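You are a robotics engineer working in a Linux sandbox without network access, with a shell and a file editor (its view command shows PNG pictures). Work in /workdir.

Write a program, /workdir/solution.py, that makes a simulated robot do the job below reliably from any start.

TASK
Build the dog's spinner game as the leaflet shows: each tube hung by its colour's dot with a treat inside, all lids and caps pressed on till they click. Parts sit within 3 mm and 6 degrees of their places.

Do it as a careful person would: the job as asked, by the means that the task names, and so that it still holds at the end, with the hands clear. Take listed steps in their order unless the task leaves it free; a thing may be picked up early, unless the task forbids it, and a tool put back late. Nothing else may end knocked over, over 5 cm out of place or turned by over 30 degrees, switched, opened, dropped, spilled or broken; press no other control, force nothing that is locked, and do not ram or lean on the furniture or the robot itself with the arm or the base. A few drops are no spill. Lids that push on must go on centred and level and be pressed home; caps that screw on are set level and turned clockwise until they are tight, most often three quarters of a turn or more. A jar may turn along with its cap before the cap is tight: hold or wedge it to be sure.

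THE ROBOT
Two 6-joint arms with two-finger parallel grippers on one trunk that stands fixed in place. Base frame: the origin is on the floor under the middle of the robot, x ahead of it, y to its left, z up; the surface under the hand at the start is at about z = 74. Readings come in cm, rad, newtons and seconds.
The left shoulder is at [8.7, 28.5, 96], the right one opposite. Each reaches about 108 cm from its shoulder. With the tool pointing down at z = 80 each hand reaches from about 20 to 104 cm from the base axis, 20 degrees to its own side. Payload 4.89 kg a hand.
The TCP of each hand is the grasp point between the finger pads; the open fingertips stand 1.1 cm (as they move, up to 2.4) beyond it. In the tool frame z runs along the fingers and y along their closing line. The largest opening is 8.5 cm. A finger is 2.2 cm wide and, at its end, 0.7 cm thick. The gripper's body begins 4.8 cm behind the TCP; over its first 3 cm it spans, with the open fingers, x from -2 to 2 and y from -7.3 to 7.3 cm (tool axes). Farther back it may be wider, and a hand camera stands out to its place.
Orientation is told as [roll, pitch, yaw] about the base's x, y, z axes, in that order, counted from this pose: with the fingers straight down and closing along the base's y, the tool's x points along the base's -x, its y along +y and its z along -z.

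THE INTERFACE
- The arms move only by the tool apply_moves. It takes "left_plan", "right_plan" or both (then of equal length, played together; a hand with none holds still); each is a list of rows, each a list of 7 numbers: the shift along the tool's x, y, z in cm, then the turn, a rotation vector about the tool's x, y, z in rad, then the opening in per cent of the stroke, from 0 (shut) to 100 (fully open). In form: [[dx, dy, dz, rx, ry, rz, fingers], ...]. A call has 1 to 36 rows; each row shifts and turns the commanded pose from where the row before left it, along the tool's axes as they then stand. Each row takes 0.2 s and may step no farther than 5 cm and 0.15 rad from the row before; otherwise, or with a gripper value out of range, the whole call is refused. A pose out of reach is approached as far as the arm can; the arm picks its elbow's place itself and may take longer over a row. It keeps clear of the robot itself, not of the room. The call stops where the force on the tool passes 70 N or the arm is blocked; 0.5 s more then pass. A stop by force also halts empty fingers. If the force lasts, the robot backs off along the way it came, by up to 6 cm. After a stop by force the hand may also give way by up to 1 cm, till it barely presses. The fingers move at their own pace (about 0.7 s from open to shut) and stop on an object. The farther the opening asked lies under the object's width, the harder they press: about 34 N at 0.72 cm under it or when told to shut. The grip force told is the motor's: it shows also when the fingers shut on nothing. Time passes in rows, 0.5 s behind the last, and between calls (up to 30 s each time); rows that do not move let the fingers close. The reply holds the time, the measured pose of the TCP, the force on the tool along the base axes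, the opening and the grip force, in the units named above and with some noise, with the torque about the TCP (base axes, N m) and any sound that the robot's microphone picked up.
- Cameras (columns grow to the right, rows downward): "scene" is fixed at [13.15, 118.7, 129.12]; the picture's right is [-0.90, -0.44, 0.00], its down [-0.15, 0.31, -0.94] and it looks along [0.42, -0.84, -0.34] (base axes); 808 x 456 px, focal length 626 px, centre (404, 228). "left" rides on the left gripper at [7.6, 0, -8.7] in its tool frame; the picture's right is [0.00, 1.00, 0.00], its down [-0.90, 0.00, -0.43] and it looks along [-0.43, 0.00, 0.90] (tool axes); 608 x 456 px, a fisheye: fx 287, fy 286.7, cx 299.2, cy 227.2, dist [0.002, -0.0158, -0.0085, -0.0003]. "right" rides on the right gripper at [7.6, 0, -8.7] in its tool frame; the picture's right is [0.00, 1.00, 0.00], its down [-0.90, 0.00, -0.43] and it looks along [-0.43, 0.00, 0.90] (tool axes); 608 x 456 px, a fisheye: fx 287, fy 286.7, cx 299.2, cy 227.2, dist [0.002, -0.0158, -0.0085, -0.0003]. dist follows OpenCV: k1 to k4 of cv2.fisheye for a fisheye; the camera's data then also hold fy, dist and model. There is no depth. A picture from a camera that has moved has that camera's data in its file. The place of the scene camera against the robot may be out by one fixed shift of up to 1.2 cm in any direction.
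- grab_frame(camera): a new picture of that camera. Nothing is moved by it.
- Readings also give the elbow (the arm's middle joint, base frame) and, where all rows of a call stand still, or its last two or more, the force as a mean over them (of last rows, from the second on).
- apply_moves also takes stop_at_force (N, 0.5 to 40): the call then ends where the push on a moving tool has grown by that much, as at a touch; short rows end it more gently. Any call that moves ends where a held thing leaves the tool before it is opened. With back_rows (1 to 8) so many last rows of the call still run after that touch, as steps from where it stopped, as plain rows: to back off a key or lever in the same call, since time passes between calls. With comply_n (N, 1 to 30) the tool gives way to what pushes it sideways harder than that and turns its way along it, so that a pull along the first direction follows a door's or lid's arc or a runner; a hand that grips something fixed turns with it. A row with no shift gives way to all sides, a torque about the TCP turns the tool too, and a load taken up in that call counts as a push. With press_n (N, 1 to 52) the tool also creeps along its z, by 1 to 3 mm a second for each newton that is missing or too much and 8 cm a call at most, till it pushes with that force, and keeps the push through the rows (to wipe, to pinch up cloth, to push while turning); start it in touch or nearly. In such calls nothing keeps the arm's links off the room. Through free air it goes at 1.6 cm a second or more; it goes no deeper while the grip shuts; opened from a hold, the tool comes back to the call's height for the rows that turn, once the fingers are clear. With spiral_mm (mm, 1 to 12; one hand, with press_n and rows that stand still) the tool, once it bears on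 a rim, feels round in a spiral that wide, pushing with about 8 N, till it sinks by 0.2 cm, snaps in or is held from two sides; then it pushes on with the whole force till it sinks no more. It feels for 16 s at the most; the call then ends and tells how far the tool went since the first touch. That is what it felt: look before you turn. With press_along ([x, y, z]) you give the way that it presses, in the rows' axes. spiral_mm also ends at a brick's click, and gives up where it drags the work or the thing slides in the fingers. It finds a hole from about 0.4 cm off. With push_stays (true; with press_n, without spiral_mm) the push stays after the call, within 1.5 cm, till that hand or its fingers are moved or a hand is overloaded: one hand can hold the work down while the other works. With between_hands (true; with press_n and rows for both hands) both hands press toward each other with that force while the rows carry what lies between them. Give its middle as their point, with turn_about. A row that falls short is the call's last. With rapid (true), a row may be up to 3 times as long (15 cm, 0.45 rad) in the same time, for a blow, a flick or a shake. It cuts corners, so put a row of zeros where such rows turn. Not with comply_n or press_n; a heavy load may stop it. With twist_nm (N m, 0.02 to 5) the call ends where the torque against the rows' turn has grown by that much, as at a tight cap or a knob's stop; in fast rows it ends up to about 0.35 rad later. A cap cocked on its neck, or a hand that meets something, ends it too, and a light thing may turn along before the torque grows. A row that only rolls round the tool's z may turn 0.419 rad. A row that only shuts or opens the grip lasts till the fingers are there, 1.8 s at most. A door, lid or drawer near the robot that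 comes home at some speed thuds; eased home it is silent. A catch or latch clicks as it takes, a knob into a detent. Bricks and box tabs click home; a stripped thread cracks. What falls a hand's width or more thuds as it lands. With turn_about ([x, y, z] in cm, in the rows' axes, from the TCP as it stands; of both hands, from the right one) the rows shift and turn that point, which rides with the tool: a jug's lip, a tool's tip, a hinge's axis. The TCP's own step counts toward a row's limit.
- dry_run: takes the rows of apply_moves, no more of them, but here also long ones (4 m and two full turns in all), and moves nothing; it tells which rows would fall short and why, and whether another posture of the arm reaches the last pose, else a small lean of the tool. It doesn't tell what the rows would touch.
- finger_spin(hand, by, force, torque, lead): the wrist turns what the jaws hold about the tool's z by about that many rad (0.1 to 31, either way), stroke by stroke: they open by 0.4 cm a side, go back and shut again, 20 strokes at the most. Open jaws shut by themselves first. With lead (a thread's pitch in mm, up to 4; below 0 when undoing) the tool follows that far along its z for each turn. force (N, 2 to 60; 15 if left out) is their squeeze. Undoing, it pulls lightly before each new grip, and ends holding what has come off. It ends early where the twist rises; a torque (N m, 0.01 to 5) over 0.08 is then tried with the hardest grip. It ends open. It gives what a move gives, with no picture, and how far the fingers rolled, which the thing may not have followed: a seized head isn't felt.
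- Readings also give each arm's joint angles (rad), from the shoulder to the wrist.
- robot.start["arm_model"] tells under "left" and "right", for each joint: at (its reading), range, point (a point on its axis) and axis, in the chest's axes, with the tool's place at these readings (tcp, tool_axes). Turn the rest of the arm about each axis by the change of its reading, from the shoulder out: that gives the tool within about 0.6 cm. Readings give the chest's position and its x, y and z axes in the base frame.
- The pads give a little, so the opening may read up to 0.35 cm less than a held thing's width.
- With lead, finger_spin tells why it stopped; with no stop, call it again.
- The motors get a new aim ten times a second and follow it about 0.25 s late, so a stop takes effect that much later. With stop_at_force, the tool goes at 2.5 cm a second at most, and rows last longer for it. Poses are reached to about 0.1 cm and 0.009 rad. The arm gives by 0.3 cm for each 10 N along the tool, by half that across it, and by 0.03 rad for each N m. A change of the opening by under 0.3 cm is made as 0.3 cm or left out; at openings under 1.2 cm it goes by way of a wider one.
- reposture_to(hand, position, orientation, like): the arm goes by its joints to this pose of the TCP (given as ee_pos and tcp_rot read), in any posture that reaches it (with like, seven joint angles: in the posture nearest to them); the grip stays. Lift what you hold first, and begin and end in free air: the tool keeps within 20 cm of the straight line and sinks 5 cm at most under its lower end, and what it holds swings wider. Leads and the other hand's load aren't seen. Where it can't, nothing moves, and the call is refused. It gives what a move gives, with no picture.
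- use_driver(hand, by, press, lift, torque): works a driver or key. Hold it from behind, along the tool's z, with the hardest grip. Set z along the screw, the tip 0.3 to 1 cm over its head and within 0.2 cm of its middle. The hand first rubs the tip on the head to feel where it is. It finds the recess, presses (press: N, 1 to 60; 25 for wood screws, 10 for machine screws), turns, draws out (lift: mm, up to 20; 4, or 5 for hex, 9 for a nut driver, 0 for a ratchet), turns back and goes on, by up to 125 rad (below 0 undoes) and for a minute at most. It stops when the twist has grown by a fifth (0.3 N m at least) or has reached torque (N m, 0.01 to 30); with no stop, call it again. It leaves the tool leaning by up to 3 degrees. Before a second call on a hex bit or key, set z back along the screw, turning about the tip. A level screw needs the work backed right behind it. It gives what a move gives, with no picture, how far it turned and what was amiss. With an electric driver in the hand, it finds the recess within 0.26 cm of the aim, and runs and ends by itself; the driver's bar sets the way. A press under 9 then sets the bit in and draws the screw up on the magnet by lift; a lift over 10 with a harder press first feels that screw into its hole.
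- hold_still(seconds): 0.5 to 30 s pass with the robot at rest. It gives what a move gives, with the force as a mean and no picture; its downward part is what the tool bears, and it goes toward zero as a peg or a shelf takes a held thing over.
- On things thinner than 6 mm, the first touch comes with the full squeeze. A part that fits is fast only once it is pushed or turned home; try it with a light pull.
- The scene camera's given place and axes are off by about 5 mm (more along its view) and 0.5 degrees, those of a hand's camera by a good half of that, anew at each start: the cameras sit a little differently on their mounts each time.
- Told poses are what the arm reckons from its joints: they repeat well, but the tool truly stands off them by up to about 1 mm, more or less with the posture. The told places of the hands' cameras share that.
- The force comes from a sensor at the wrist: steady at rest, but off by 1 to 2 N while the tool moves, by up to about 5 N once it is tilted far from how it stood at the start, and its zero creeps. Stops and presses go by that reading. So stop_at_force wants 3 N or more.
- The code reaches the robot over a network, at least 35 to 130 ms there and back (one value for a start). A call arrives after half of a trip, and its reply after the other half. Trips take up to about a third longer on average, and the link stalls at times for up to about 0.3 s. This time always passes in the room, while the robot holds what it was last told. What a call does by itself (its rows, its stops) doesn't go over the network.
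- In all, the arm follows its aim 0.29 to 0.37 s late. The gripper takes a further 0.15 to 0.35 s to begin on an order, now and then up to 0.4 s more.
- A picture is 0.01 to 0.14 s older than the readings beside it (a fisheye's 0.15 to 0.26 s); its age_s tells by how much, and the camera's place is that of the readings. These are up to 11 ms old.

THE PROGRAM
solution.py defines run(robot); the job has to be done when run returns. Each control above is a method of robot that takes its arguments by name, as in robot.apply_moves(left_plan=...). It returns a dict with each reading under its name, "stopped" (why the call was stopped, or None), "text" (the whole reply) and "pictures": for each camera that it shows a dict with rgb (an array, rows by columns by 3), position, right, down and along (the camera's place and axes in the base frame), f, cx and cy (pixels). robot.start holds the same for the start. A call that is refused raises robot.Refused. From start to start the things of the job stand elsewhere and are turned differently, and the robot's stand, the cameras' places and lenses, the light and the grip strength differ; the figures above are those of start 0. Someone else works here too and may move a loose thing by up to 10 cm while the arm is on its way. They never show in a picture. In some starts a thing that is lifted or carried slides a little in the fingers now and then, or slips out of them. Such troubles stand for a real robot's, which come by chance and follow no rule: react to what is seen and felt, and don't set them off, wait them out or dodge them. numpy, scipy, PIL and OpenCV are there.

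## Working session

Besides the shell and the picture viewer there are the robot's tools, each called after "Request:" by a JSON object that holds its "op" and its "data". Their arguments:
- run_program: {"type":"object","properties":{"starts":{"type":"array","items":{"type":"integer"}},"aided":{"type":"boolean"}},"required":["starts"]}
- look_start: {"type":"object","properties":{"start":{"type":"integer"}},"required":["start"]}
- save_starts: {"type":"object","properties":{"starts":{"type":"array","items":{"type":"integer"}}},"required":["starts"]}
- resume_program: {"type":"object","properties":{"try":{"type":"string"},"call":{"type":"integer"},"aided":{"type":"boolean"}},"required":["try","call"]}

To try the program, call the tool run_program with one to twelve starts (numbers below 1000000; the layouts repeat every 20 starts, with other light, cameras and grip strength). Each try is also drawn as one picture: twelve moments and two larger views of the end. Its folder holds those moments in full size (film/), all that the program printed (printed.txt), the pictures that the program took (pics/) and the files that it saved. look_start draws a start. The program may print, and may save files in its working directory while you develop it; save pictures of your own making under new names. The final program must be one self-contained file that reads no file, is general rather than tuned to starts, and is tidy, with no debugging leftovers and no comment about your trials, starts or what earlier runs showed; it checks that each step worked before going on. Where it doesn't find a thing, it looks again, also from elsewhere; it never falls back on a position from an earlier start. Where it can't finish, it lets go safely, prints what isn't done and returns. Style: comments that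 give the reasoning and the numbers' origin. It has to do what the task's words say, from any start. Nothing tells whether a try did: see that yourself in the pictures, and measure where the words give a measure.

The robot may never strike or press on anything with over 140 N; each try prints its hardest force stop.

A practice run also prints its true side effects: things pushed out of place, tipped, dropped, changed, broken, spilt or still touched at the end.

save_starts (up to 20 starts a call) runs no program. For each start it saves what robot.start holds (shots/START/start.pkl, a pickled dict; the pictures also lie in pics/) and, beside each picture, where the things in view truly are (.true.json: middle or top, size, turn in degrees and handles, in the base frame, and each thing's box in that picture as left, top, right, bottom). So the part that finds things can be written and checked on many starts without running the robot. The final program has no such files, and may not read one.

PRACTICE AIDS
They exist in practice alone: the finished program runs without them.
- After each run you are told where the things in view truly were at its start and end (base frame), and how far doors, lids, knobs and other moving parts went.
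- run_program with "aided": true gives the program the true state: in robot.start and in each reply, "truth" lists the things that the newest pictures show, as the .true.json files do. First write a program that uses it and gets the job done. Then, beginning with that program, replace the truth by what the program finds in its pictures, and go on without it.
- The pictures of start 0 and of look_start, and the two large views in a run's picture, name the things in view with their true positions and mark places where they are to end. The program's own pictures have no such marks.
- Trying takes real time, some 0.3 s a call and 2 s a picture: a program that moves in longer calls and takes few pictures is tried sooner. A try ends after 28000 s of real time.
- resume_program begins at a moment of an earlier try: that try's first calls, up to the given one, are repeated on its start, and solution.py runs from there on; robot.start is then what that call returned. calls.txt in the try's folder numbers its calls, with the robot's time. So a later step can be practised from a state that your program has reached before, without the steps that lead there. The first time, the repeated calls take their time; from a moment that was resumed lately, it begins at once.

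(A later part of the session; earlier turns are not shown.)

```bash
        """Finds the board and the parts. While some are missing, it looks closer and from elsewhere."""
        scene = self.scene
        views = self.sweep(0, 0)
        scene.find_board(Survey(views, scene.table))
        if not self.calibrated:
            self.calibrate_cameras()
        survey, swept_twice = Survey(views, scene.table), False
        fallen = bool(scene.parts)  # at first all parts stand as they were laid out
        scene.confirm_parts(survey)
        for _ in range(5):
            hints = scene.find_parts(survey, fallen)
            if not scene.missing() or fallen and swept_twice and not hints:
                break
            if hints:
                views = views + [view for point in hints[:4] for view in self.close_views(point)]
            elif not swept_twice:
                views, swept_twice = views + self.sweep(8, 50 * DEG), True
            survey, fallen = Survey(views, scene.table), True

    # ---- taking a part

    def pick(self, grip):
        scene, arm, part, in_hand = self.scene, grip.arm, grip.part, grip.in_hand()
        turn = 0 if part.round else 0.1

        def aimed():
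            return levelled(part.pose @ inverse(in_hand))

        self.travel(arm, scene.aloft(grip.tool), grip.opening)
        view = arm.look()
        if not scene.measure(part, view, (0.6, 0.6, 0, 0, 0, turn)):
            raise Setback(f'the {part.kind} is not where it was')
        # Something that stood within 16 cm may have been moved under the hand.
        for other in scene.loose():
            if other not in [part] + self.doubted and np.linalg.norm((other.pose - part.pose)[:2, 3]) < 16:
                if scene.has_gone(other, view):
                    self.doubted.append(other)
                    raise Setback(f'a {other.kind} has been moved')
        if arm.move(scene.aloft(aimed()), aimed(), touch=TOUCH + 1):
            raise Setback(f'the fingers met something on the way to the {part.kind}')
        if not scene.measure(part, arm.look(), (0.3, 0.3, 0.05, 0, 0, turn / 2)):
            raise Setback(f'the {part.kind} is not between the fingers')
        miss = inverse(arm.measured()) @ aimed()
        if np.linalg.norm(miss[:2, 3]) > 0.15 or abs(miss[1, 0]) > 0.03:
            arm.move(aimed(), touch=TOUCH + 1)
        if part.kind == 'treat':
            self.close_softly(arm, grip.width)
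        elif part.kind == 'lid' and part.upright:
            self.close_on_flats(arm, part, grip.opening)
        else:
            arm.move(opening=0)
        arm.take(part)
        if abs(arm.opening() - grip.width) > 0.45:
            raise Setback(f'the fingers have not closed on the {part.kind}')
        self.check_load(arm, arm.look())

    @staticmethod
    def close_softly(arm, width):
        """A treat dents from 7 N on, so the opening is narrowed by half millimetres until it is just
        held. The jaws make no step under 3 mm: each comes from a wider opening."""
        for under in np.arange(0.08, 0.4, 0.05):
            arm.move(opening=width - under + 0.45)
            arm.move(opening=width - under)
            if arm.squeeze() > 1.3:
                break

    @staticmethod
    def close_on_flats(arm, lid, opening):
        """Finds the lid's flats by feel and grips it on two of them; its pose then tells its turn.

        It is 1.7 mm narrower across flats than across corners. Three grips a third of a facet
        apart give both its width and where the flats lie; the next ones make sure.
        """
        start, flats = arm.aim, np.linspace(-FACET / 2, FACET / 2, 61)
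        turns, widths = [0.0, FACET / 3, -FACET / 3], []
        for k in range(7):
            if k:
                arm.move(opening=opening)
                arm.move(spun(start, turns[k], lid.middle()))
            arm.move(opening=0)
            widths.append(arm.opening())
            if k < 2:
                continue
            shares = np.cos(FACET / 2 - abs(wrap(np.subtract.outer(flats, turns), FACET)))
            if k == 2:
                across_corners = min(widths / shares, key=np.std).mean()
            if widths[-1] < across_corners * np.cos(FACET / 2) + 0.03:
                break
            recent = 0.3 ** np.arange(k, -1, -1)  # a grip may have turned the lid
            turns.append(flats[((widths - across_corners * shares) ** 2 @ recent).argmin()])
        lid.pose = level(lid.pose[:3, 3], yaw_of(arm.measured()[:3, 1]) + FACET / 2)

    def check_load(self, arm, view):
        """Makes sure that the part is in the fingers, and measures how it sits there."""
        part = arm.load
        if not arm.holds():
            raise Setback(f'the {part.kind} has slipped out of the fingers')
        part.pose = view.tool @ arm.load_pose
        about = pose(part.hold()[0])
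        about[:3, :3] = view.tool[:3, :3]
        # Between the pads a part can slide along the tool's x and z and turn about its y. A fit
        # with that much freedom errs more, so it counts only where it is clearly the better one.
        tilt, roll = 0.15 * (part.kind != 'treat'), 0.1 * (part.kind == 'tube')
        (T, support), (slid, better) = (fit(part.shape, part.pose, [view], spread, self.scene.things(part), about)
                                        for spread in ((0.1, 0.1, 0.05, 0, tilt / 30, 0), (1, 0.15, 1, 0, tilt, roll)))
        if better > np.nan_to_num(support) + 0.06:
            T, support = slid, better
        if support > FOUND:
            part.pose, arm.load_pose = T, inverse(view.tool) @ T
        elif (arm.taken_at @ arm.load_pose)[2, 2] > 0.97:  # a fallen part is only to be set down again
            raise Setback(f'the {part.kind} is not to be seen in the fingers')

    def set_down(self, arm, goal):
        """Puts the load on the table."""
        self.travel(arm, self.scene.aloft(arm.tool_for(goal), arm.carried()))
        self.check_load(arm, arm.look())
        T = arm.tool_for(goal)
        # A treat is too soft to be felt landing.
        arm.move(self.scene.aloft(T, arm.carried()), raised(T, 0 if arm.load.kind == 'treat' else -0.6), touch=TOUCH)
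        if not arm.holds():
            raise Setback(f'the {arm.load.kind} has slipped out of the fingers')
        part = arm.release()
        part.pose = pose((*part.middle()[:2], self.scene.table)) @ part.rest_nearest(part.pose)

    # ---- putting it in its place

    def lookout(self, arm, T, mouth):
        """A pose over T from which the camera sees the rim of a tube's mouth past the load."""
        poses = [pose(ahead * heading(yaw_and_lean(T)[0])) @ raised(T, 3) for ahead in (0, 2, 4, 6)]
        for tried in poses:
            to_load = inverse(tried @ arm.load_pose)
            if arm.slack(tried) < 0:
                break
            T = tried
            if arm.load.shape.hides(carry(to_load, circle(2.1, 0, 12) + mouth), carry(to_load @ T, CAMERA), 0.1).mean() < 0.3:
                break
        return T

    def install(self, plan):
        scene, arm, part, place = self.scene, plan.grip.arm, plan.grip.part, plan.place
        kind, tube = part.kind, scene.fitted('tube', place) if part.kind in ('treat', 'lid') else None
        turn = yaw_of(plan.goal[:3, 0]) - yaw_of(scene.board[:3, 0])
        if kind == 'lid':
            turn = yaw_of((plan.tool @ arm.load_pose)[:3, 0]) - yaw_of(scene.board[:3, 0])
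            turn -= wrap(turn - LID_TURN, FACET)

        def seat():
            """The tool's pose with the part in its place; a treat's is just over the tube's mouth."""
            goal = scene.home(kind, place) @ level((0, 0, 0), turn)
            if kind == 'treat':
                goal[:3, 3] = scene.mouth(place) - 0.15 * UP
            return arm.tool_for(goal)

        def look():
            view = arm.look()
            self.check_load(arm, view)
            scene.measure_board(view)
            return view

        def has_gone_in():
            if not arm.holds():
                raise Setback(f'the {kind} has slipped out of the fingers')
            return (arm.measured() - seat())[2, 3] < SEATED

        for _ in range(4):
            over = scene.aloft(seat(), arm.carried())
            self.travel(arm, self.lookout(arm, over, scene.mouth(place)) if tube else over)
            view = look()
            if tube and not scene.measure_swing(tube, view) and scene.has_gone(tube, view):
                scene.forget(tube)
                raise Setback('a tube no longer hangs in its place')
            if arm.move(scene.aloft(seat(), arm.carried()), raised(seat(), ENTRY[kind] + 1), touch=TOUCH + 1):
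                raise Setback(f'the {kind} met something on its way down')
            look()
            if kind == 'treat':
                arm.move(seat(), touch=TOUCH)
            elif kind == 'lid':
                self.hook_on(arm, seat(), scene.mouth(place))
            else:
                arm.move(raised(seat(), ENTRY[kind] + 0.6), raised(seat(), -0.5), touch=TOUCH)
                if not has_gone_in():
                    arm.feel_in()
            if has_gone_in():
                break
        else:
            raise Setback(f'the {kind} does not go in')
        part.clicked = kind in ('lid', 'cap') and self.press(arm, 30)  # what the grip's friction bears
        arm.release()
        part.place, part.pose = place, scene.home(kind, place) @ level((0, 0, 0), turn)
        if kind == 'lid':
            tube.pose = scene.home('tube', place)

    def hook_on(self, arm, seat, mouth):
        """Puts a lid on as a hand would: tilted, one edge of its skirt first. With only 1 mm of play it
        would land on the rim; so that edge goes down well outside the tube, draws it into the
        skirt's round, and the lid is then tipped level over it."""
        middle = (seat @ arm.load_pose)[:3, 3]
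        room = self.scene.room(arm.load)

        def held(low_side, tilt, height, outside):
            edge = mouth + (2.1 + outside) * low_side + height * UP
            return pose(edge, tilt * np.cross(UP, low_side)) @ pose(-middle - SKIRT_RADIUS * low_side) @ seat

        def awkward(low_side):
            T = held(low_side, LID_TILT, 0.8, 0.6)
            return self.planner.strain(arm, T, room, arm.opening()) + abs(yaw_and_lean(T)[1])

        forward = heading(yaw_and_lean(seat)[0])
        low_side = min(-forward, forward, key=awkward)
        depth = -0.42 * SKIRT  # deep enough to catch, and clear of the lid's top
        for way in ((LID_TILT, 0.8, 0.6), (LID_TILT, depth, 0.6), (LID_TILT, depth, -0.1),
                    (LID_TILT / 2, depth, -0.1), (0, depth, -0.05)):
            if arm.move(held(low_side, *way), step=0.3, touch=TOUCH):
                arm.move(raised(arm.aim, 1.5))
                return
        arm.move(raised(seat, -0.5), step=0.3, touch=TOUCH)

    @staticmethod
    def press(arm, most):
        """Pushes straight down from a touch, harder step by step, until it clicks or `most` N are reached."""
        start, zero, clicked = arm.aim, arm.force()[2] - 2, 'snap' in arm.heard
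        depth = 0.0
        while not clicked and depth < most / STIFFNESS + 0.3 and arm.force()[2] - zero < most:
            depth += 0.4
            arm.move(raised(start, -depth), step=0.2)
            clicked = 'snap' in arm.heard
        # The arm springs back by what the force had bent it; the fingers open only once it has.
        arm.move(raised(arm.aim, max(0, arm.force()[2] - zero - 2) / STIFFNESS))
        return clicked

    def press_home(self, part):
        """Presses a lid or cap with the fingertips, which bear more than the grip's friction."""
        scene, opening = self.scene, 2.8  # the tips stand on a lid's ring, to both sides of the pins
        top = carry(part.pose, (0, 0, part.shape.high[2]))
        room, options = scene.room(part, *scene.mates(part.kind, part.place)), []
        for arm, half_turn, lean in itertools.product(self.arms, (0, np.pi), (0, 8 * DEG, -8 * DEG)):
            T = tool_pose(top, yaw_of(scene.board[:3, 0]) + half_turn, lean) @ pose((0, 0, -fingertip(opening)))
            options.append((self.planner.strain(arm, T, room, opening) + 40 * abs(lean) - 0.01 * arm.side * top[1], arm, T))
        cost, arm, T = min(options, key=lambda option: option[0])
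        if cost == np.inf:
            raise Setback(f'the {part.kind} is out of reach for a press')
        self.travel(arm, raised(scene.aloft(T), 2), opening)
        scene.measure_board(arm.look())
        T = pose(carry(part.pose, (0, 0, part.shape.high[2])) - top) @ T
        arm.move(raised(T, 1.0), raised(T, -0.6), touch=TOUCH)
        part.clicked = self.press(arm, 52)  # push fits take up to 45 N

    def confirm(self, arm, part):
        """Looks at a part that has just been fitted, with the camera straight over it."""
        yaw, lean = yaw_and_lean(arm.aim)
        T = self.scene.aloft(tool_pose(part.middle(), yaw, lean))
        over = pose((*(part.middle() - carry(T, CAMERA))[:2], 0)) @ T
        self.travel(arm, over if self.planner.strain(arm, over, self.scene.room(), arm.opening()) < np.inf else T)
        view = arm.look()
        self.scene.measure_board(view)
        if part.kind in ('lid', 'cap', 'tube') and self.scene.has_gone(part, view):
            self.scene.forget(part)
            raise Setback(f'the {part.kind} has not stayed in its place')

    # ---- the whole

    def free_hands(self):
        """Puts what a hand still holds back where it was taken, and lifts the hands."""
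        for arm in self.arms:
            with contextlib.suppress(Setback):
                if arm.load and arm.holds():
                    self.travel(arm, self.scene.aloft(arm.taken_at, arm.carried()))
                    arm.move(arm.taken_at, touch=TOUCH)
            if arm.load:
                arm.release()

    def step(self):
        plan = self.planner.next_plan()
        self.planner.failed.append(plan.grip)
        self.pick(plan.grip)
        arm, part = plan.grip.arm, plan.grip.part
        if plan.place is None:
            self.set_down(arm, plan.goal)
        else:
            self.install(plan)
            for _ in range(2):
                if part.kind in ('lid', 'cap') and not part.clicked:
                    self.press_home(part)
            self.confirm(arm, part)
        self.planner.failed.pop()

    def build(self):
        for arm in self.arms:
            arm.move(raised(arm.aim, max(0, self.scene.table + SURVEY_HEIGHT - arm.aim[2, 3])))
        setbacks = most_fitted = 0
        while setbacks < PATIENCE:
            try:
                self.look_over_table()
                for _ in range(40):  # 17 parts, and room for detours
                    if self.scene.stage() is None:
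                        return
                    self.step()
                raise Setback('the detours lead nowhere')
            except (Setback, self.robot.Refused) as why:
                print('Looking again:', why)
                self.free_hands()
                fitted = sum(part.place is not None for part in self.scene.parts)
                setbacks, most_fitted = 1 if fitted > most_fitted else setbacks + 1, max(fitted, most_fitted)

    def finish(self):
        """Takes the hands away and tells what isn't done."""
        for arm in self.arms:
            with contextlib.suppress(Setback):
                self.route(arm, self.parking(arm))
        scene = self.scene
        undone = [f'{kind} {place + 1} is not in its place' for kind in STAGES for place in scene.open_places(kind)]
        undone += [f'{part.kind} {part.place + 1} has not clicked' for part in scene.parts
                   if part.kind in ('lid', 'cap') and part.place is not None and not part.clicked]
        print('Not done: ' + '; '.join(undone) if undone else 'Done.')


def run(robot):
    job = Job(robot)
    job.build()
    job.finish()
EOF
python3 - <<'EOF'
import re
def sub(f,a,b,c=1):
    s=open(f).read(); assert a in s,(f,a); open(f,'w').write(s.replace(a,b,c))
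sub('src/a_geometry.py','import functools\n','import contextlib\nimport functools\n')
sub('src/a_geometry.py','def inverse(T):','''def levelled(T):
    """The nearest pose of the tool whose closing line is level."""
    return tool_pose(T[:3, 3], *yaw_and_lean(T))


def inverse(T):''')
sub('src/c_finding.py','''    def judge(self''','''    def saw_closely(self, point):
        """Whether two pictures show the point from within 27 cm; a sweep's are taken from 38 cm and more."""
        return sum(np.linalg.norm(view.camera()[:3, 3] - point) < 27 and view.shows(point[None], ())[0]
                   for view in self.views) >= 2

    def judge(self''')
sub('src/d_arm.py','''        self.taken_at = None  # the tool's pose when it took the load
''','''        self.taken_at = self.taken_width = None  # the tool's pose and its opening when it took the load
''')
sub('src/d_arm.py','''    # The lengths below''','''    def take(self, part):
        self.taken_at, self.taken_width = self.measured(), self.opening()
        self.load, self.load_pose = part, inverse(self.taken_at) @ part.pose

    def holds(self):
        return self.taken_width > 1 and abs(self.opening() - self.taken_width) < 0.3 and self.squeeze() > 0.5

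    def carried(self):
        """Points on the load, in the tool's axes."""
        return carry(self.load_pose, self.load.shape.corners) if self.load else np.zeros((0, 3))

    def tool_for(self, goal):
        """The tool's pose that brings the load to the goal, with the closing line level."""
        T = levelled(goal @ inverse(self.load_pose))
        end = (0, 0, PIN_Z if self.load.kind == 'tube' else 0)  # the end that has to go in
        return pose(carry(goal, end) - carry(T @ self.load_pose, end)) @ T

    def release(self):
        """Opens the fingers just clear of the load, and gives that part."""
        part, self.load = self.load, None
        part.pose = self.measured() @ self.load_pose
        self.move(opening=self.taken_width + 2 * RELEASE_GAP)
        return part

    # The lengths below''')
sub('src/e_plan.py',"RELEASE_GAP = 0.5\n","")
sub('src/a_geometry.py',"STROKE = 8.53\n","STROKE = 8.53\nRELEASE_GAP = 0.55  # between each finger and a part that it has let go\n")
sub('src/e_plan.py',"""once it is fitted
""","""once it is fitted
    clicked: bool = False
""")
sub('src/f_scene.py',"lowest = carry(T, [*hand_points(4.0), *carried])[:, 2].min()","lowest = carry(T, np.vstack([hand_points(4.0), np.reshape(carried, (-1, 3))]))[:, 2].min()")
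# dev tools
s=open('dev/debug.py').read()
s=s.replace("'' if kind in ROUND else","'' if kind == 'treat' else")
i=s.index("_wrap(Job, 'measure',"); j=s.index("_sb = Setback")
s=s[:i]+'''_wrap(Scene, 'measure', lambda r, j, p, *a, **k: _tr('   measure', p.kind, round(float(_S['fit'][1]), 2), _err(p.kind, _S['fit'][0])))
_wrap(Scene, 'has_gone', lambda r, j, p, v: _S['fit'] and _tr('   gone?', p.kind, p.place, r, round(float(_S['fit'][1]), 2)), before=lambda *a: _S.update(fit=None))
_wrap(Scene, 'measure_board', lambda r, j, v: _tr('   board', round(float(_S['fit'][1]), 2), _err('board', j.board)))
_wrap(Job, 'check_load', lambda r, j, arm, *a, **k: _tr('   load', carry(arm.load_pose, arm.load.shape.centre), np.degrees(arm.load_pose[:2, 2]), 'sup', np.array(_S['sups'][-2:]), _err(arm.load.kind, arm.load.pose)))
_wrap(Job, 'pick', before=lambda j, g: _tr('PICK', g.part.kind, g.arm.name, g.part.pose[:3, 3], 'up', round(g.part.pose[2, 2], 2), 'yaw/lean', np.degrees(yaw_and_lean(g.tool)).round(), 'w', round(g.width, 2), round(g.opening, 2), 'cost', round(g.cost, 1)))
_wrap(Job, 'install', before=lambda j, p: _tr('INSTALL', p.grip.part.kind, p.place), after=lambda r, *a: _dump())
_wrap(Job, 'set_down', before=lambda j, a, g, *r: _tr('SET DOWN', g[:3, 3], round(g[2, 2], 2)))
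_wrap(Job, 'press_home', before=lambda j, *a: _tr('PRESS HOME'))
_wrap(Job, 'confirm', before=lambda j, a, p: _tr('CONFIRM', p.kind, p.place))
_wrap(Job, 'close_views', before=lambda j, p: _tr('CLOSE VIEWS', p))
_wrap(Survey, 'search', lambda r, s, k, c, pl, *a: (len(pl) > 1 or r and r[0][1] < .6) and _tr('   search', k, [(carry(T, SHAPES[k].centre).round(1).tolist(), round(T[2, 2], 1), round(float(g), 2)) for T, g in r[:4]]))
_wrap(Job, 'look_over_table', lambda r, j, *a: _tr('SURVEY table', round(j.scene.table, 2), 'wall', round(j.scene.wall, 1), [a.mount for a in j.arms], 'missing', j.scene.missing(), [(p.kind, p.pose[:2, 3].round().astype(int).tolist(), round(p.pose[2, 2])) for p in j.scene.loose()]))
_wrap(Job, 'calibrate_cameras', lambda r, j: pickle.dump({a.name: (a.mount, a.cast) for a in j.arms}, open('mounts.pkl', 'wb')))
'''+s[j:]
s=s.replace("r = _fit(*a, **k); _S['fit'] = r;","r = _fit(*a, **k); _S['fit'] = r; _S.setdefault('sups', []).append(r[1]);")
s=s.replace("""    f = getattr(cls, name)
""","""    f = getattr(cls, name); static = isinstance(cls.__dict__.get(name), staticmethod)
""").replace("setattr(cls, name, g)","setattr(cls, name, staticmethod(g) if static else g)")
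open('dev/debug.py','w').write(s)
sub('dev/load.py',"s.last=None; s.balance=None","s.last=None; s.cast=None; s.offsets=[]")
EOF
cat > dev/t8.py <<'EOF'
from load import *
LAY=pickle.load(open('/workdir/dev/layouts.pkl','rb'))
class Rb: start=pickle.load(open('/workdir/shots/0/start.pkl','rb'))
COL={'red':RED,'yellow':YELLOW,'blue':BLUE}
WALL={1:89.6,2:84.4,3:94.4,5:89.6,8:89.6,9:79.2,11:84.4,12:99.6,14:99.6,16:89.6,18:79.6,19:84.4}
def world(i):
    j=Job(Rb); s=j.scene; s.dots=(RED,YELLOW,BLUE)
    for t in LAY[i]:
        T=level((*t['centre'][:2],74),t['yaw']*DEG)
        if t['n']=='board': s.board=T
        elif t['n'] in COL: s.parts.append(Part('tube',COL[t['n']],T))
        else: s.parts.append(Part(t['n'],COLOURS[t['n']],T))
    s.wall=WALL.get(i,max(max(p.pose[0,3] for p in s.parts)+6,s.board[0,3]+15))
    s.top=(XS>s.wall-45)[:,None]&(abs(YS)<55)[None]; s.clutter=(XS>0)[:,None]&(YS<min(p.pose[1,3] for p in s.parts)-8)[None]
    return j
def dry(j,stop=None):
    out=''; s=j.scene
    for n in range(30):
        kind=s.stage()
        if not kind or kind==stop: break
        try: p=j.planner.next_plan()
        except Setback as e: return out+' FAIL '+str(e)
        g=p.grip; out+=f" {g.part.kind[:2]}:{g.arm.name[0]}{'T' if p.place is None else p.place}"+(f"/{yaw_and_lean(g.tool)[1]/DEG:.0f}" if abs(yaw_and_lean(g.tool)[1])>.01 else '')+('w' if g.part.kind=='post' and g.width>2 else '')+(f'({p.cost:.0f})' if p.cost>2.5 else '')
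        g.part.pose=p.goal if p.place is None else s.home(kind,p.place); g.part.place=p.place
    return out
if __name__=='__main__':
    for i in map(int,sys.argv[1:]):
        t=time.time(); print(i,dry(world(i)),round(time.time()-t),flush=True)
EOF
python3 dev/build.py && cd dev && (python3 t8.py 0 1 2 3 4 5 6 7 8 9 > /tmp/a.txt 2>&1 & python3 t8.py 10 11 12 13 14 15 16 17 18 19 > /tmp/b.txt 2>&1; wait; cat /tmp/a.txt /tmp/b.txt)
```

```text
1834 lines
0  po:l0 po:r1 po:r2 po:r3 tu:r0 tu:r2 tu:r1 tr:l0 tr:l1 tr:r2/10 li:l0 FAIL no lid is seen where it can be taken 3
1  po:r0 po:r1 po:r2 po:r3w tu:r0 tu:r2 tu:r1 tr:r0 tr:r1 tr:r2 li:l0 li:l1 FAIL no lid is seen where it can be taken 5
2  po:r0 po:r1 po:r2 po:r3 tu:r0 tu:r2 tu:l1 tr:l0 tr:l1 tr:l2 li:l0 FAIL no lid is seen where it can be taken 3
3  po:l0 po:r1/18 po:r2/10 po:r3 tu:r1/10 tu:l0 tu:l2 tr:l0 tr:l1 tr:r2/10 li:l0 FAIL no lid is seen where it can be taken 3
4  po:r0 po:r1 po:r2 po:r3 tu:r1 tu:r2 tu:r0 tr:l0 tr:r1 tr:l2 li:l0 FAIL no lid is seen where it can be taken 3
5  po:r0 po:r1 po:r2 po:r3 tu:r0 tu:r2 tu:r1 tr:l0 tr:l1 tr:r2 li:l0 FAIL no lid is seen where it can be taken 4
6  po:r0 po:r1 po:r2 po:r3 tu:r0 tu:r1 tu:r2 tr:l0 tr:r1 tr:l2 li:l0 FAIL no lid is seen where it can be taken 3
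7  po:l0 po:r1 po:r2 po:r3 tu:r1 tu:r0 tu:r2 tr:r0 tr:r1 tr:l2 li:l0 FAIL no lid is seen where it can be taken 3
8  po:r0 po:r1 po:r2 po:r3 tu:r2 tu:r0 tu:r1 tr:r0 tr:r1 tr:r2 li:r2 FAIL no lid is seen where it can be taken 4
9  po:r0 po:r1 po:r2 po:r3 tu:r2 tu:r0 tu:r1 tr:r0 tr:l1 tr:r2 li:l0 FAIL no lid is seen where it can be taken 4
10  po:r0 po:r1 po:r2 po:r3 tu:r1 tu:r2 tu:r0 tr:l0 tr:r1 tr:r2/-10 li:l0 FAIL no lid is seen where it can be taken 4
11  po:l0 po:r1 po:r2 po:r3 tu:r0 tu:r2 tu:r1 tr:r0 tr:l1 tr:l2 li:l0 FAIL no lid is seen where it can be taken 4
12  po:l0 po:r1/10 po:r2 po:r3 tu:r0/18 tu:r1/10 tu:r2 tr:l0 tr:l1 tr:r2 li:l0 FAIL no lid is seen where it can be taken 3
13  po:r0 po:r1 po:r2 po:r3 tu:r0 tu:r1 tu:r2 tr:r0 tr:r1 tr:l2 li:l0 FAIL no lid is seen where it can be taken 3
14  po:r3/18(3) po:r2/10 po:r1/10 po:r0 tu:r1/10(3) tu:l2/10 tu:r0/10 tr:r2/10 tr:r1/10 tr:r0 li:l0/26(3) FAIL no lid is seen where it can be taken 4
15  po:l0 po:r1/10 po:r2 po:r3 tu:r0/10 tu:r1/10 tu:r2 tr:l0 tr:l1 tr:r2 li:l0 FAIL no lid is seen where it can be taken 3
16  po:r0 po:r1 po:r2 po:r3 tu:r0 tu:r1 tu:r2 tr:r0 tr:r2 tr:r1 li:r2 FAIL no lid is seen where it can be taken 4
17  po:r0 po:r1 po:r2 po:r3 tu:r1 tu:r2 tu:r0 tr:r0 tr:l1 tr:l2 li:l0 FAIL no lid is seen where it can be taken 3
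18  po:l0 po:r1 po:r2 po:r3 tu:r1 tu:r2 tu:r0 tr:l0 tr:r1 tr:l2 li:l0 FAIL no lid is seen where it can be taken 4
19  po:r0 po:r1 po:r2/-10 po:r3 tu:r1 tu:r0 tu:r2 tr:r0 tr:r1 tr:l2/-10 li:l0 FAIL no lid is seen where it can be taken 4
```

Request:
{"op": "run_program", "data": {"starts": [22,25,27], "aided": true}}

```text
start 22: the program ran to its end; ended at 1312 s after 721 calls; force stops 0; side effects: none; picture: runs/031_start22/film.png
truly, at the start (base frame, cm): spinner board middle [63.2, 5.6, 75.3], turned -93.0 degrees; forked post middle [75.3, -31.5, 79.6], turned 24.0 degrees; forked post middle [65.4, -29.8, 79.6], turned 106.0 degrees; forked post middle [46.3, -27.5, 79.6], turned 106.0 degrees; forked post middle [64.7, -42.3, 79.6], turned -144.0 degrees; red tube middle [64.7, -21.5, 78.6], turned -115.0 degrees; treat ball middle [44.6, 9.5, 75.1], turned -126.0 degrees; yellow tube middle [76.6, 0.2, 78.6], turned -136.0 degrees; treat ball middle [52.5, 33.0, 75.1], turned -165.0 degrees; blue tube middle [56.1, -25.8, 78.6], turned -117.0 degrees; treat ball middle [48.8, 17.2, 75.1], turned 137.0 degrees; post cap middle [75.3, 22.1, 74.8], turned -101.0 degrees; post cap middle [72.7, 30.8, 74.8], turned -24.0 degrees; post cap middle [51.6, 25.6, 74.8], turned 87.0 degrees; post cap middle [60.3, 30.4, 74.8], turned -37.0 degrees; tube lid middle [44.6, 38.3, 74.7], turned -97.0 degrees
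truly, at the end (base frame, cm): 
Looking again: the lid is not between the fingers
Looking again: the lid does not go in
Looking again: no lid is seen where it can be taken
Looking again: the lid is not where it was
Looking again: the fingers have not closed on the lid
Looking again: the left arm did not arrive: None
Looking again: the lid is not between the fingers
Looking again: the left arm did not arrive: None
Not done: lid 3 is not in its place; cap 1 is not in its place; cap 2 is not in its place; cap 3 is not in its place; cap 4 is not in its place

start 25: the program ran to its end; ended at 1566 s after 950 calls; force stops 0; side effects: none; picture: runs/031_start25/film.png
truly, at the start (base frame, cm): spinner board middle [68.6, -2.5, 75.3], turned -89.0 degrees; forked post middle [47.5, -3.7, 79.6], turned -79.0 degrees; forked post middle [72.0, -33.1, 79.6], turned -56.0 degrees; forked post middle [59.4, -34.3, 79.6], turned 169.0 degrees; forked post middle [59.3, -28.4, 79.6], turned -96.0 degrees; red tube middle [69.6, -25.0, 78.6], turned -74.0 degrees; treat ball middle [76.6, 16.7, 75.1], turned 142.0 degrees; yellow tube middle [80.4, -25.8, 78.6], turned -141.0 degrees; treat ball middle [53.8, 24.4, 75.1], turned 177.0 degrees; blue tube middle [54.5, -19.5, 78.6], turned 63.0 degrees; treat ball middle [78.7, -1.5, 75.1], turned 158.0 degrees; post cap middle [85.1, 16.9, 74.8], turned 173.0 degrees; post cap middle [80.1, 24.1, 74.8], turned 94.0 degrees; post cap middle [56.4, 11.7, 74.8], turned -87.0 degrees; post cap middle [61.9, 25.9, 74.8], turned -101.0 degrees; tube lid middle [56.2, 32.2, 74.7], turned -82.0 degrees
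truly, at the end (base frame, cm): spinner board middle [68.6, -2.5, 75.3], turned -89.0 degrees; forked post middle [68.4, 9.2, 80.6], turned -89.0 degrees; forked post middle [68.5, 1.4, 80.6], turned -89.0 degrees; forked post middle [68.6, -6.4, 80.6], turned 91.0 degrees; forked post middle [68.8, -14.2, 80.6], turned -89.0 degrees; red tube middle [68.5, 5.4, 83.0], turned 91.0 degrees; yellow tube middle [68.6, -2.5, 83.0], turned -89.0 degrees; blue tube middle [68.8, -10.3, 83.0], turned 91.0 degrees; post cap middle [85.1, 16.9, 74.8], turned 173.0 degrees; post cap middle [80.1, 24.1, 74.8], turned 94.0 degrees; post cap middle [56.4, 11.7, 74.8], turned -87.0 degrees; post cap middle [61.9, 25.9, 74.8], turned -101.0 degrees; tube lid middle [56.2, 32.2, 74.7], turned -82.0 degrees; tube lid middle [67.2, 36.0, 74.7], turned 79.0 degrees; tube lid middle [83.1, 30.5, 74.7], turned 167.0 degrees; purple button base middle [58.6, -53.7, 75.0], turned -90.0 degrees
Looking again: the post is not between the fingers
Looking again: the board is not where it was
Looking again: the board is not where it was
Looking again: the board is not where it was
Looking again: the tube is not between the fingers
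Looking again: the tube is not between the fingers
Looking again: the board is not where it was
Looking again: the board is not where it was
Looking again: the treat is not between the fingers
Looking again: the treat is not between the fingers
Looking again: the treat is not between the fingers
Looking again: the treat is not between the fingers
Looking again: the treat is not between the fingers
Looking again: the treat is not between the fingers
Looking again: the treat is not between the fingers
Looking again: the treat is not between the fingers
Looking again: the treat is not between the fingers
Looking again: the treat is not between the fingers
Looking again: the lid is not between the fingers
Looking again: the lid is not where it was
Looking again: the lid is not between the fingers
Looking again: the lid is not between the fingers
Looking again: the lid is not where it was
Looking again: the lid is not where it was
Not done: lid 1 is not in its place; lid 2 is not in its place; lid 3 is not in its place; cap 1 is not in its place; cap 2 is not in its place; cap 3 is not in its place; cap 4 is not in its place

start 27: the program ran to its end; ended at 998 s after 574 calls; force stops 0; side effects: none; picture: runs/031_start27/film.png
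truly, at the start (base frame, cm): spinner board middle [68.9, 5.0, 75.3], turned -88.0 degrees; forked post middle [72.9, -33.4, 79.6], turned -64.0 degrees; forked post middle [80.2, -12.8, 79.6], turned -53.0 degrees; forked post middle [55.5, -12.7, 79.6], turned 125.0 degrees; forked post middle [58.2, -33.2, 79.6], turned -49.0 degrees; red tube middle [67.6, -16.5, 78.6], turned 156.0 degrees; treat ball middle [63.8, -27.9, 75.1], turned -15.0 degrees; yellow tube middle [78.0, -24.0, 78.6], turned -174.0 degrees; treat ball middle [53.7, 32.9, 75.1], turned -149.0 degrees; blue tube middle [51.9, -18.9, 78.6], turned 171.0 degrees; treat ball middle [48.9, -5.5, 75.1], turned 106.0 degrees; post cap middle [82.3, 18.8, 74.8], turned 53.0 degrees; post cap middle [79.2, 31.8, 74.8], turned -69.0 degrees; post cap middle [54.8, 21.0, 74.8], turned -80.0 degrees; post cap middle [71.1, 27.5, 74.8], turned -107.0 degrees; tube lid middle [58.3, 44.1, 74.7], turned 95.0 degrees
truly, at the end (base frame, cm): spinner board middle [68.9, 5.1, 75.3], turned -88.0 degrees; forked post middle [68.8, 8.9, 80.6], turned -88.0 degrees; forked post middle [69.1, 1.2, 80.6], turned -88.0 degrees; forked post middle [68.5, 16.7, 80.6], turned 92.0 degrees; forked post middle [69.3, -6.6, 80.6], turned -88.0 degrees; red tube middle [68.7, 12.8, 83.0], turned 93.0 degrees; yellow tube middle [69.0, 5.1, 83.0], turned -88.0 degrees; blue tube middle [69.3, -2.8, 83.0], turned 92.0 degrees; post cap middle [68.8, 8.9, 86.0], turned -88.0 degrees; post cap middle [79.3, 31.8, 74.8], turned -69.0 degrees; post cap middle [54.8, 21.0, 74.8], turned -80.0 degrees; post cap middle [68.5, 16.7, 86.0], turned -88.0 degrees; tube lid middle [69.1, -2.8, 87.3], turned 16.0 degrees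; tube lid middle [68.8, 5.1, 87.3], turned 165.0 degrees; tube lid middle [68.4, 12.8, 87.3], turned -75.0 degrees; purple button base middle [58.6, -48.7, 75.0], turned -90.0 degrees
Looking again: the cap met something on its way down
Looking again: the cap met something on its way down
Looking again: no cap is seen where it can be taken
Looking again: no cap is seen where it can be taken
Looking again: no cap is seen where it can be taken
Looking again: no cap is seen where it can be taken
Looking again: no cap is seen where it can be taken
Not done: cap 3 is not in its place; cap 4 is not in its place
```

```bash
cd /workdir && grep -n "SETBACK" -B4 runs/031_start25/trace.txt | cut -c1-200 | head -150
```

```text
61-[97]    measure post 0.69 at [ 59.17 -28.36  80.01] tilt 0.0 | err [-0.13  0.04  0.41] tt 0 yaw -1.1
62-[97]    gone? tube None False 0.66
63-[98]    move r z 84.04 miss [-0.   -0.02  0.01] F [0.22 0.01 0.17] op 3.82 0.0  
64-[99]    measure post 0.49 at [ 59.29 -28.37  80.01] tilt 0.0 | err [-0.01  0.03  0.41] tt 0 yaw -0.8
65:[99] SETBACK the post is not between the fingers
--
73-[132]    move r z 83.97 miss [ 0.02  0.02 -0.12] F [ 0.46 -0.19  0.04] op 4.25 32.4  
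74-[133]    load [-0.07  0.02  4.47] [-0.25  0.17] sup [0.54 0.68] at [ 59.23 -28.22  79.48] tilt 0.1 | err [-0.07  0.18 -0.12] tt 0 yaw 0.9
75-[133] INSTALL post 3
76-[136]    load [-0.07  0.01  4.48] [-0.31  0.17] sup [0.62 0.67] at [ 68.7  -14.24  93.88] tilt 0.3 | err [-0.   -0.14 -0.12] tt 1 yaw 0.8
77:[136] SETBACK the board is not where it was
--
87-[171]    move r z 83.41 miss [-0.08 -0.02 -0.07] F [ 0.39 -0.09  0.37] op 4.21 32.9  
88-[172]    load [-0.03  0.    4.07] [-0.85  0.06] sup [0.59 0.65] at [ 59.29 -28.76  79.33] tilt 0.6 | err [-0.01 -0.16 -0.27] tt 0 yaw -0.2
89-[172] INSTALL post 3
90-[175]    load [-0.06  0.    4.07] [-0.84  0.06] sup [0.67 0.68] at [ 68.57 -14.17  93.97] tilt 0.3 | err [-0.03 -0.17 -0.33] tt 1 yaw -0.3
91:[175] SETBACK the board is not where it was
--
107-[216]    board 0.63 at [68.57 -2.28 76.12] tilt 0.0 | err [-0.03  0.22  0.82] tt 0 yaw -0.3
108-[217]    move r z 84.84 miss [-0.03 -0.09 -0.04] F [1.12 0.98 0.21] op 1.8 32.5  
109-[218]    move r z 84.84 miss [-0.03 -0.09 -0.04] F [0.52 0.32 0.19] op 2.92 0.0  
110-[218] CONFIRM post 3
111:[221] SETBACK the board is not where it was
--
114-[249]    measure tube 0.58 at [ 69.54 -25.    79.01] tilt 0.0 | err [-0.06  0.    0.41] tt 0 yaw 0.4
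115-[249]    gone? tube None False 0.56
116-[250]    move r z 82.17 miss [-0.03 -0.09 -0.01] F [ 0.36 -0.07  0.18] op 6.12 0.0  
117-[251]    measure tube 0.29 at [ 69.53 -24.9   78.99] tilt 0.0 | err [-0.07  0.1   0.39] tt 0 yaw 1.5
118:[251] SETBACK the tube is not between the fingers
--
122-[280]    gone? tube None False 0.54
123-[280]    gone? tube None False 0.5
124-[281]    move r z 82.21 miss [ 0.05  0.01 -0.05] F [ 0.5  -0.23  0.13] op 6.12 0.0  
125-[282]    measure tube 0.34 at [ 69.64 -24.9   79.  ] tilt 0.0 | err [0.04 0.1  0.4 ] tt 0 yaw -0.4
126:[282] SETBACK the tube is not between the fingers
--
133-[314]    move r z 82.15 miss [ 0.03 -0.01  0.01] F [ 0.28 -0.16  0.28] op 4.03 32.3  
134-[315]    load [-0.03  0.04  3.19] [ 0.06 -0.23] sup [0.53 0.56] at [ 69.59 -25.09  78.93] tilt 0.1 | err [-0.01 -0.09  0.33] tt 0 yaw -0.9
135-[315] INSTALL tube 0
136-[318]    load [-0.22  0.03  3.73] [-0.79 -0.22] sup [0.48 0.64] at [68.31  5.46 92.36] tilt 0.8 | err [ 0.01  0.16 -0.24] tt 0 yaw 0.2
137:[318] SETBACK the board is not where it was
--
153-[360]    board 0.56 at [68.71 -2.44 76.06] tilt 0.0 | err [0.11 0.06 0.76] tt 0 yaw -0.4
154-[361]    move r z 86.47 miss [-0.06 -0.09 -0.02] F [ 0.3  -0.11 -0.13] op 4.03 32.8  
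155-[362]    move r z 86.47 miss [-0.05 -0.08 -0.02] F [ 0.37 -0.08  0.23] op 5.15 0.0  
156-[362] CONFIRM tube 0
157:[365] SETBACK the board is not where it was
--
203-[433]    gone? cap None False 0.89
204-[433]    gone? lid None False 0.49
205-[434]    move l z 77.29 miss [-0.12  0.1  -0.06] F [-0.15 -0.5   0.22] op 4.18 0.0  
206-[435]    measure treat 0.45 at [54.12 24.47 75.51] tilt 0.0 | err [0.32 0.07 0.41] tt 0
207:[435] SETBACK the treat is not between the fingers
--
212-[464]    gone? cap None False 0.88
213-[464]    gone? lid None False 0.55
214-[465]    move l z 77.26 miss [ 0.06 -0.   -0.03] F [-0.35 -1.33  0.52] op 4.25 0.1  
215-[466]    measure treat 0.45 at [54.14 24.67 75.51] tilt 0.0 | err [0.34 0.27 0.41] tt 0
216:[466] SETBACK the treat is not between the fingers
--
220-[495]    gone? cap None False 0.81
221-[495]    gone? lid None False 0.57
222-[496]    move l z 77.3 miss [ 0.09 -0.   -0.07] F [ 0.03 -0.36  0.85] op 4.21 0.0  
223-[497]    measure treat 0.5 at [54.08 24.31 75.51] tilt 0.0 | err [ 0.28 -0.09  0.41] tt 0
224:[497] SETBACK the treat is not between the fingers
--
228-[526]    gone? cap None False 0.87
229-[526]    gone? lid None False 0.62
230-[527]    move l z 77.21 miss [-0.02  0.01  0.02] F [ 0.71 -0.95  0.43] op 4.25 0.0  
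231-[528]    measure treat 0.45 at [53.98 24.19 75.51] tilt 0.0 | err [ 0.18 -0.21  0.41] tt 0
232:[528] SETBACK the treat is not between the fingers
--
258-[574]    gone? cap None False 0.89
259-[574]    gone? lid None False 0.7
260-[575]    move l z 77.31 miss [-0.04  0.05 -0.08] F [-0.54 -0.57  0.53] op 4.25 0.1  
261-[576]    measure treat 0.41 at [76.66 16.37 75.51] tilt 0.0 | err [ 0.06 -0.33  0.41] tt 0
262:[576] SETBACK the treat is not between the fingers
--
286-[622] PICK treat right [78.59 -1.65 74.4 ] up 1.0 yaw/lean [-180.   -0.] w 2.19 4.19 cost 0.6
287-[625]    measure treat 0.84 at [78.82 -1.48 75.5 ] tilt 0.0 | err [0.12 0.02 0.4 ] tt 0
288-[626]    move r z 77.29 miss [ 0.08  0.01 -0.06] F [ 0.51 -0.44  0.4 ] op 4.21 0.1  
289-[627]    measure treat 0.43 at [79.05 -1.46 75.5 ] tilt 0.0 | err [0.35 0.04 0.4 ] tt 0
290:[627] SETBACK the treat is not between the fingers
--
292-[653] PICK treat left [78.62 -1.67 74.4 ] up 1.0 yaw/lean [-180.   -0.] w 2.19 4.19 cost 0.6
293-[655]    measure treat 1.0 at [78.66 -1.52 75.5 ] tilt 0.0 | err [-0.04 -0.02  0.4 ] tt 0
294-[656]    move l z 77.21 miss [-0.11  0.06  0.02] F [ 0.48 -1.66 -0.25] op 4.21 0.1  
295-[657]    measure treat 0.5 at [78.36 -1.52 75.51] tilt 0.0 | err [-0.34 -0.02  0.41] tt 0
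296:[657] SETBACK the treat is not between the fingers
--
298-[684] PICK treat left [78.66 -1.67 74.4 ] up 1.0 yaw/lean [-150.   -0.] w 2.19 4.19 cost 3.3
299-[686]    measure treat 0.97 at [78.63 -1.61 75.5 ] tilt 0.0 | err [-0.07 -0.11  0.4 ] tt 0
300-[687]    move l z 77.07 miss [-0.01 -0.09  0.16] F [ 0.76 -0.83  0.65] op 4.21 0.0  
301-[688]    measure treat 0.48 at [78.48 -1.74 75.51] tilt 0.0 | err [-0.22 -0.24  0.41] tt 0
302:[688] SETBACK the treat is not between the fingers
--
304-[715] PICK treat right [78.62 -1.67 74.4 ] up 1.0 yaw/lean [150.  10.] w 2.19 4.19 cost 4.3
305-[718]    measure treat 1.0 at [78.84 -1.58 75.5 ] tilt 0.0 | err [ 0.14 -0.08  0.4 ] tt 0
306-[719]    move r z 77.24 miss [ 0.   -0.03 -0.  ] F [0.96 0.06 0.26] op 4.21 0.1  
307-[720]    measure treat 0.46 at [78.97 -1.68 75.5 ] tilt 0.0 | err [ 0.27 -0.18  0.4 ] tt 0
308:[720] SETBACK the treat is not between the fingers
--
310-[746] PICK treat right [78.64 -1.64 74.4 ] up 1.0 yaw/lean [-180.   -0.] w 2.19 4.19 cost 4.6
311-[749]    measure treat 0.97 at [78.83 -1.5  75.5 ] tilt 0.0 | err [ 0.13 -0.    0.4 ] tt 0
312-[750]    move r z 77.16 miss [-0.02 -0.    0.07] F [ 0.75 -0.23  0.37] op 4.18 0.0  
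313-[751]    measure treat 0.5 at [79.05 -1.48 75.5 ] tilt 0.0 | err [0.35 0.02 0.4 ] tt 0
314:[751] SETBACK the treat is not between the fingers
--
339-[799]    gone? cap None False 0.9
340-[799]    gone? lid None False 0.52
341-[800]    move l z 76.76 miss [ 0.01 -0.04  0.08] F [ 0.43 -1.18 -0.86] op 6.91 0.0  
342-[801]    measure lid 0.42 at [67.41 35.96 75.14] tilt 0.0
343:[801] SETBACK the lid is not between the fingers
344-[828] SURVEY table 74.41 wall 89.6 [array([ 0.02,  0.37, -0.26, -0.  ,  0.  , -0.  ]), array([-0.03,  0.15,  0.12, -0.  ,  0.  , -0.  ])] missing [] [('cap', [56, 12], 1), ('cap', [62, 26], 1), ('
345-[828] PICK lid left [56.29 32.07 74.41] up 1.0 yaw/lean [-15.   0.] w 4.9 6.9 cost 0.0
346-[830]    measure lid 0.5 at [56.33 32.18 75.11] tilt 0.0 | err [ 0.13 -0.02  0.41] tt 0 yaw 82.0
347:[830] SETBACK the lid is not where it was
--
351-[858]    gone? cap None False 0.92
352-[858]    gone? lid None False 0.52
353-[859]    move l z 76.84 miss [-0.08  0.05  0.  ] F [ 0.7  -1.07 -0.09] op 6.91 0.1  
354-[860]    measure lid 0.39 at [67.55 36.32 75.15] tilt 0.0
355:[860] SETBACK the lid is not between the fingers
--
359-[889]    gone? cap None False 0.89
360-[889]    gone? lid None False 0.55
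361-[890]    move l z 76.85 miss [-0.05 -0.03 -0.01] F [ 0.24 -0.73 -0.47] op 6.91 0.0  
362-[891]    measure lid 0.4 at [67.37 35.83 75.14] tilt 0.0
363:[891] SETBACK the lid is not between the fingers
364-[918] SURVEY table 74.41 wall 89.6 [array([ 0.02,  0.37, -0.26, -0.  ,  0.  , -0.  ]), array([-0.03,  0.15,  0.12, -0.  ,  0.  , -0.  ])] missing [] [('cap', [56, 12], 1), ('cap', [62, 26], 1), ('
365-[918] PICK lid left [56.26 32.12 74.41] up 1.0 yaw/lean [-45.   0.] w 4.9 6.9 cost 0.1
366-[920]    measure lid 0.49 at [56.27 32.09 75.11] tilt 0.0 | err [ 0.07 -0.11  0.41] tt 0 yaw 82.0
367:[920] SETBACK the lid is not where it was
368-[946] SURVEY table 74.41 wall 89.6 [array([ 0.02,  0.37, -0.26, -0.  ,  0.  , -0.  ]), array([-0.03,  0.15,  0.12, -0.  ,  0.  , -0.  ])] missing [] [('cap', [56, 12], 1), ('cap', [62, 26], 1), ('
369-[946] PICK lid left [67.1  35.99 74.41] up 1.0 yaw/lean [-60.   0.] w 4.9 6.9 cost 0.1
370-[948]    measure lid 0.49 at [67.22 35.87 75.11] tilt 0.0
371:[948] SETBACK the lid is not where it was
```

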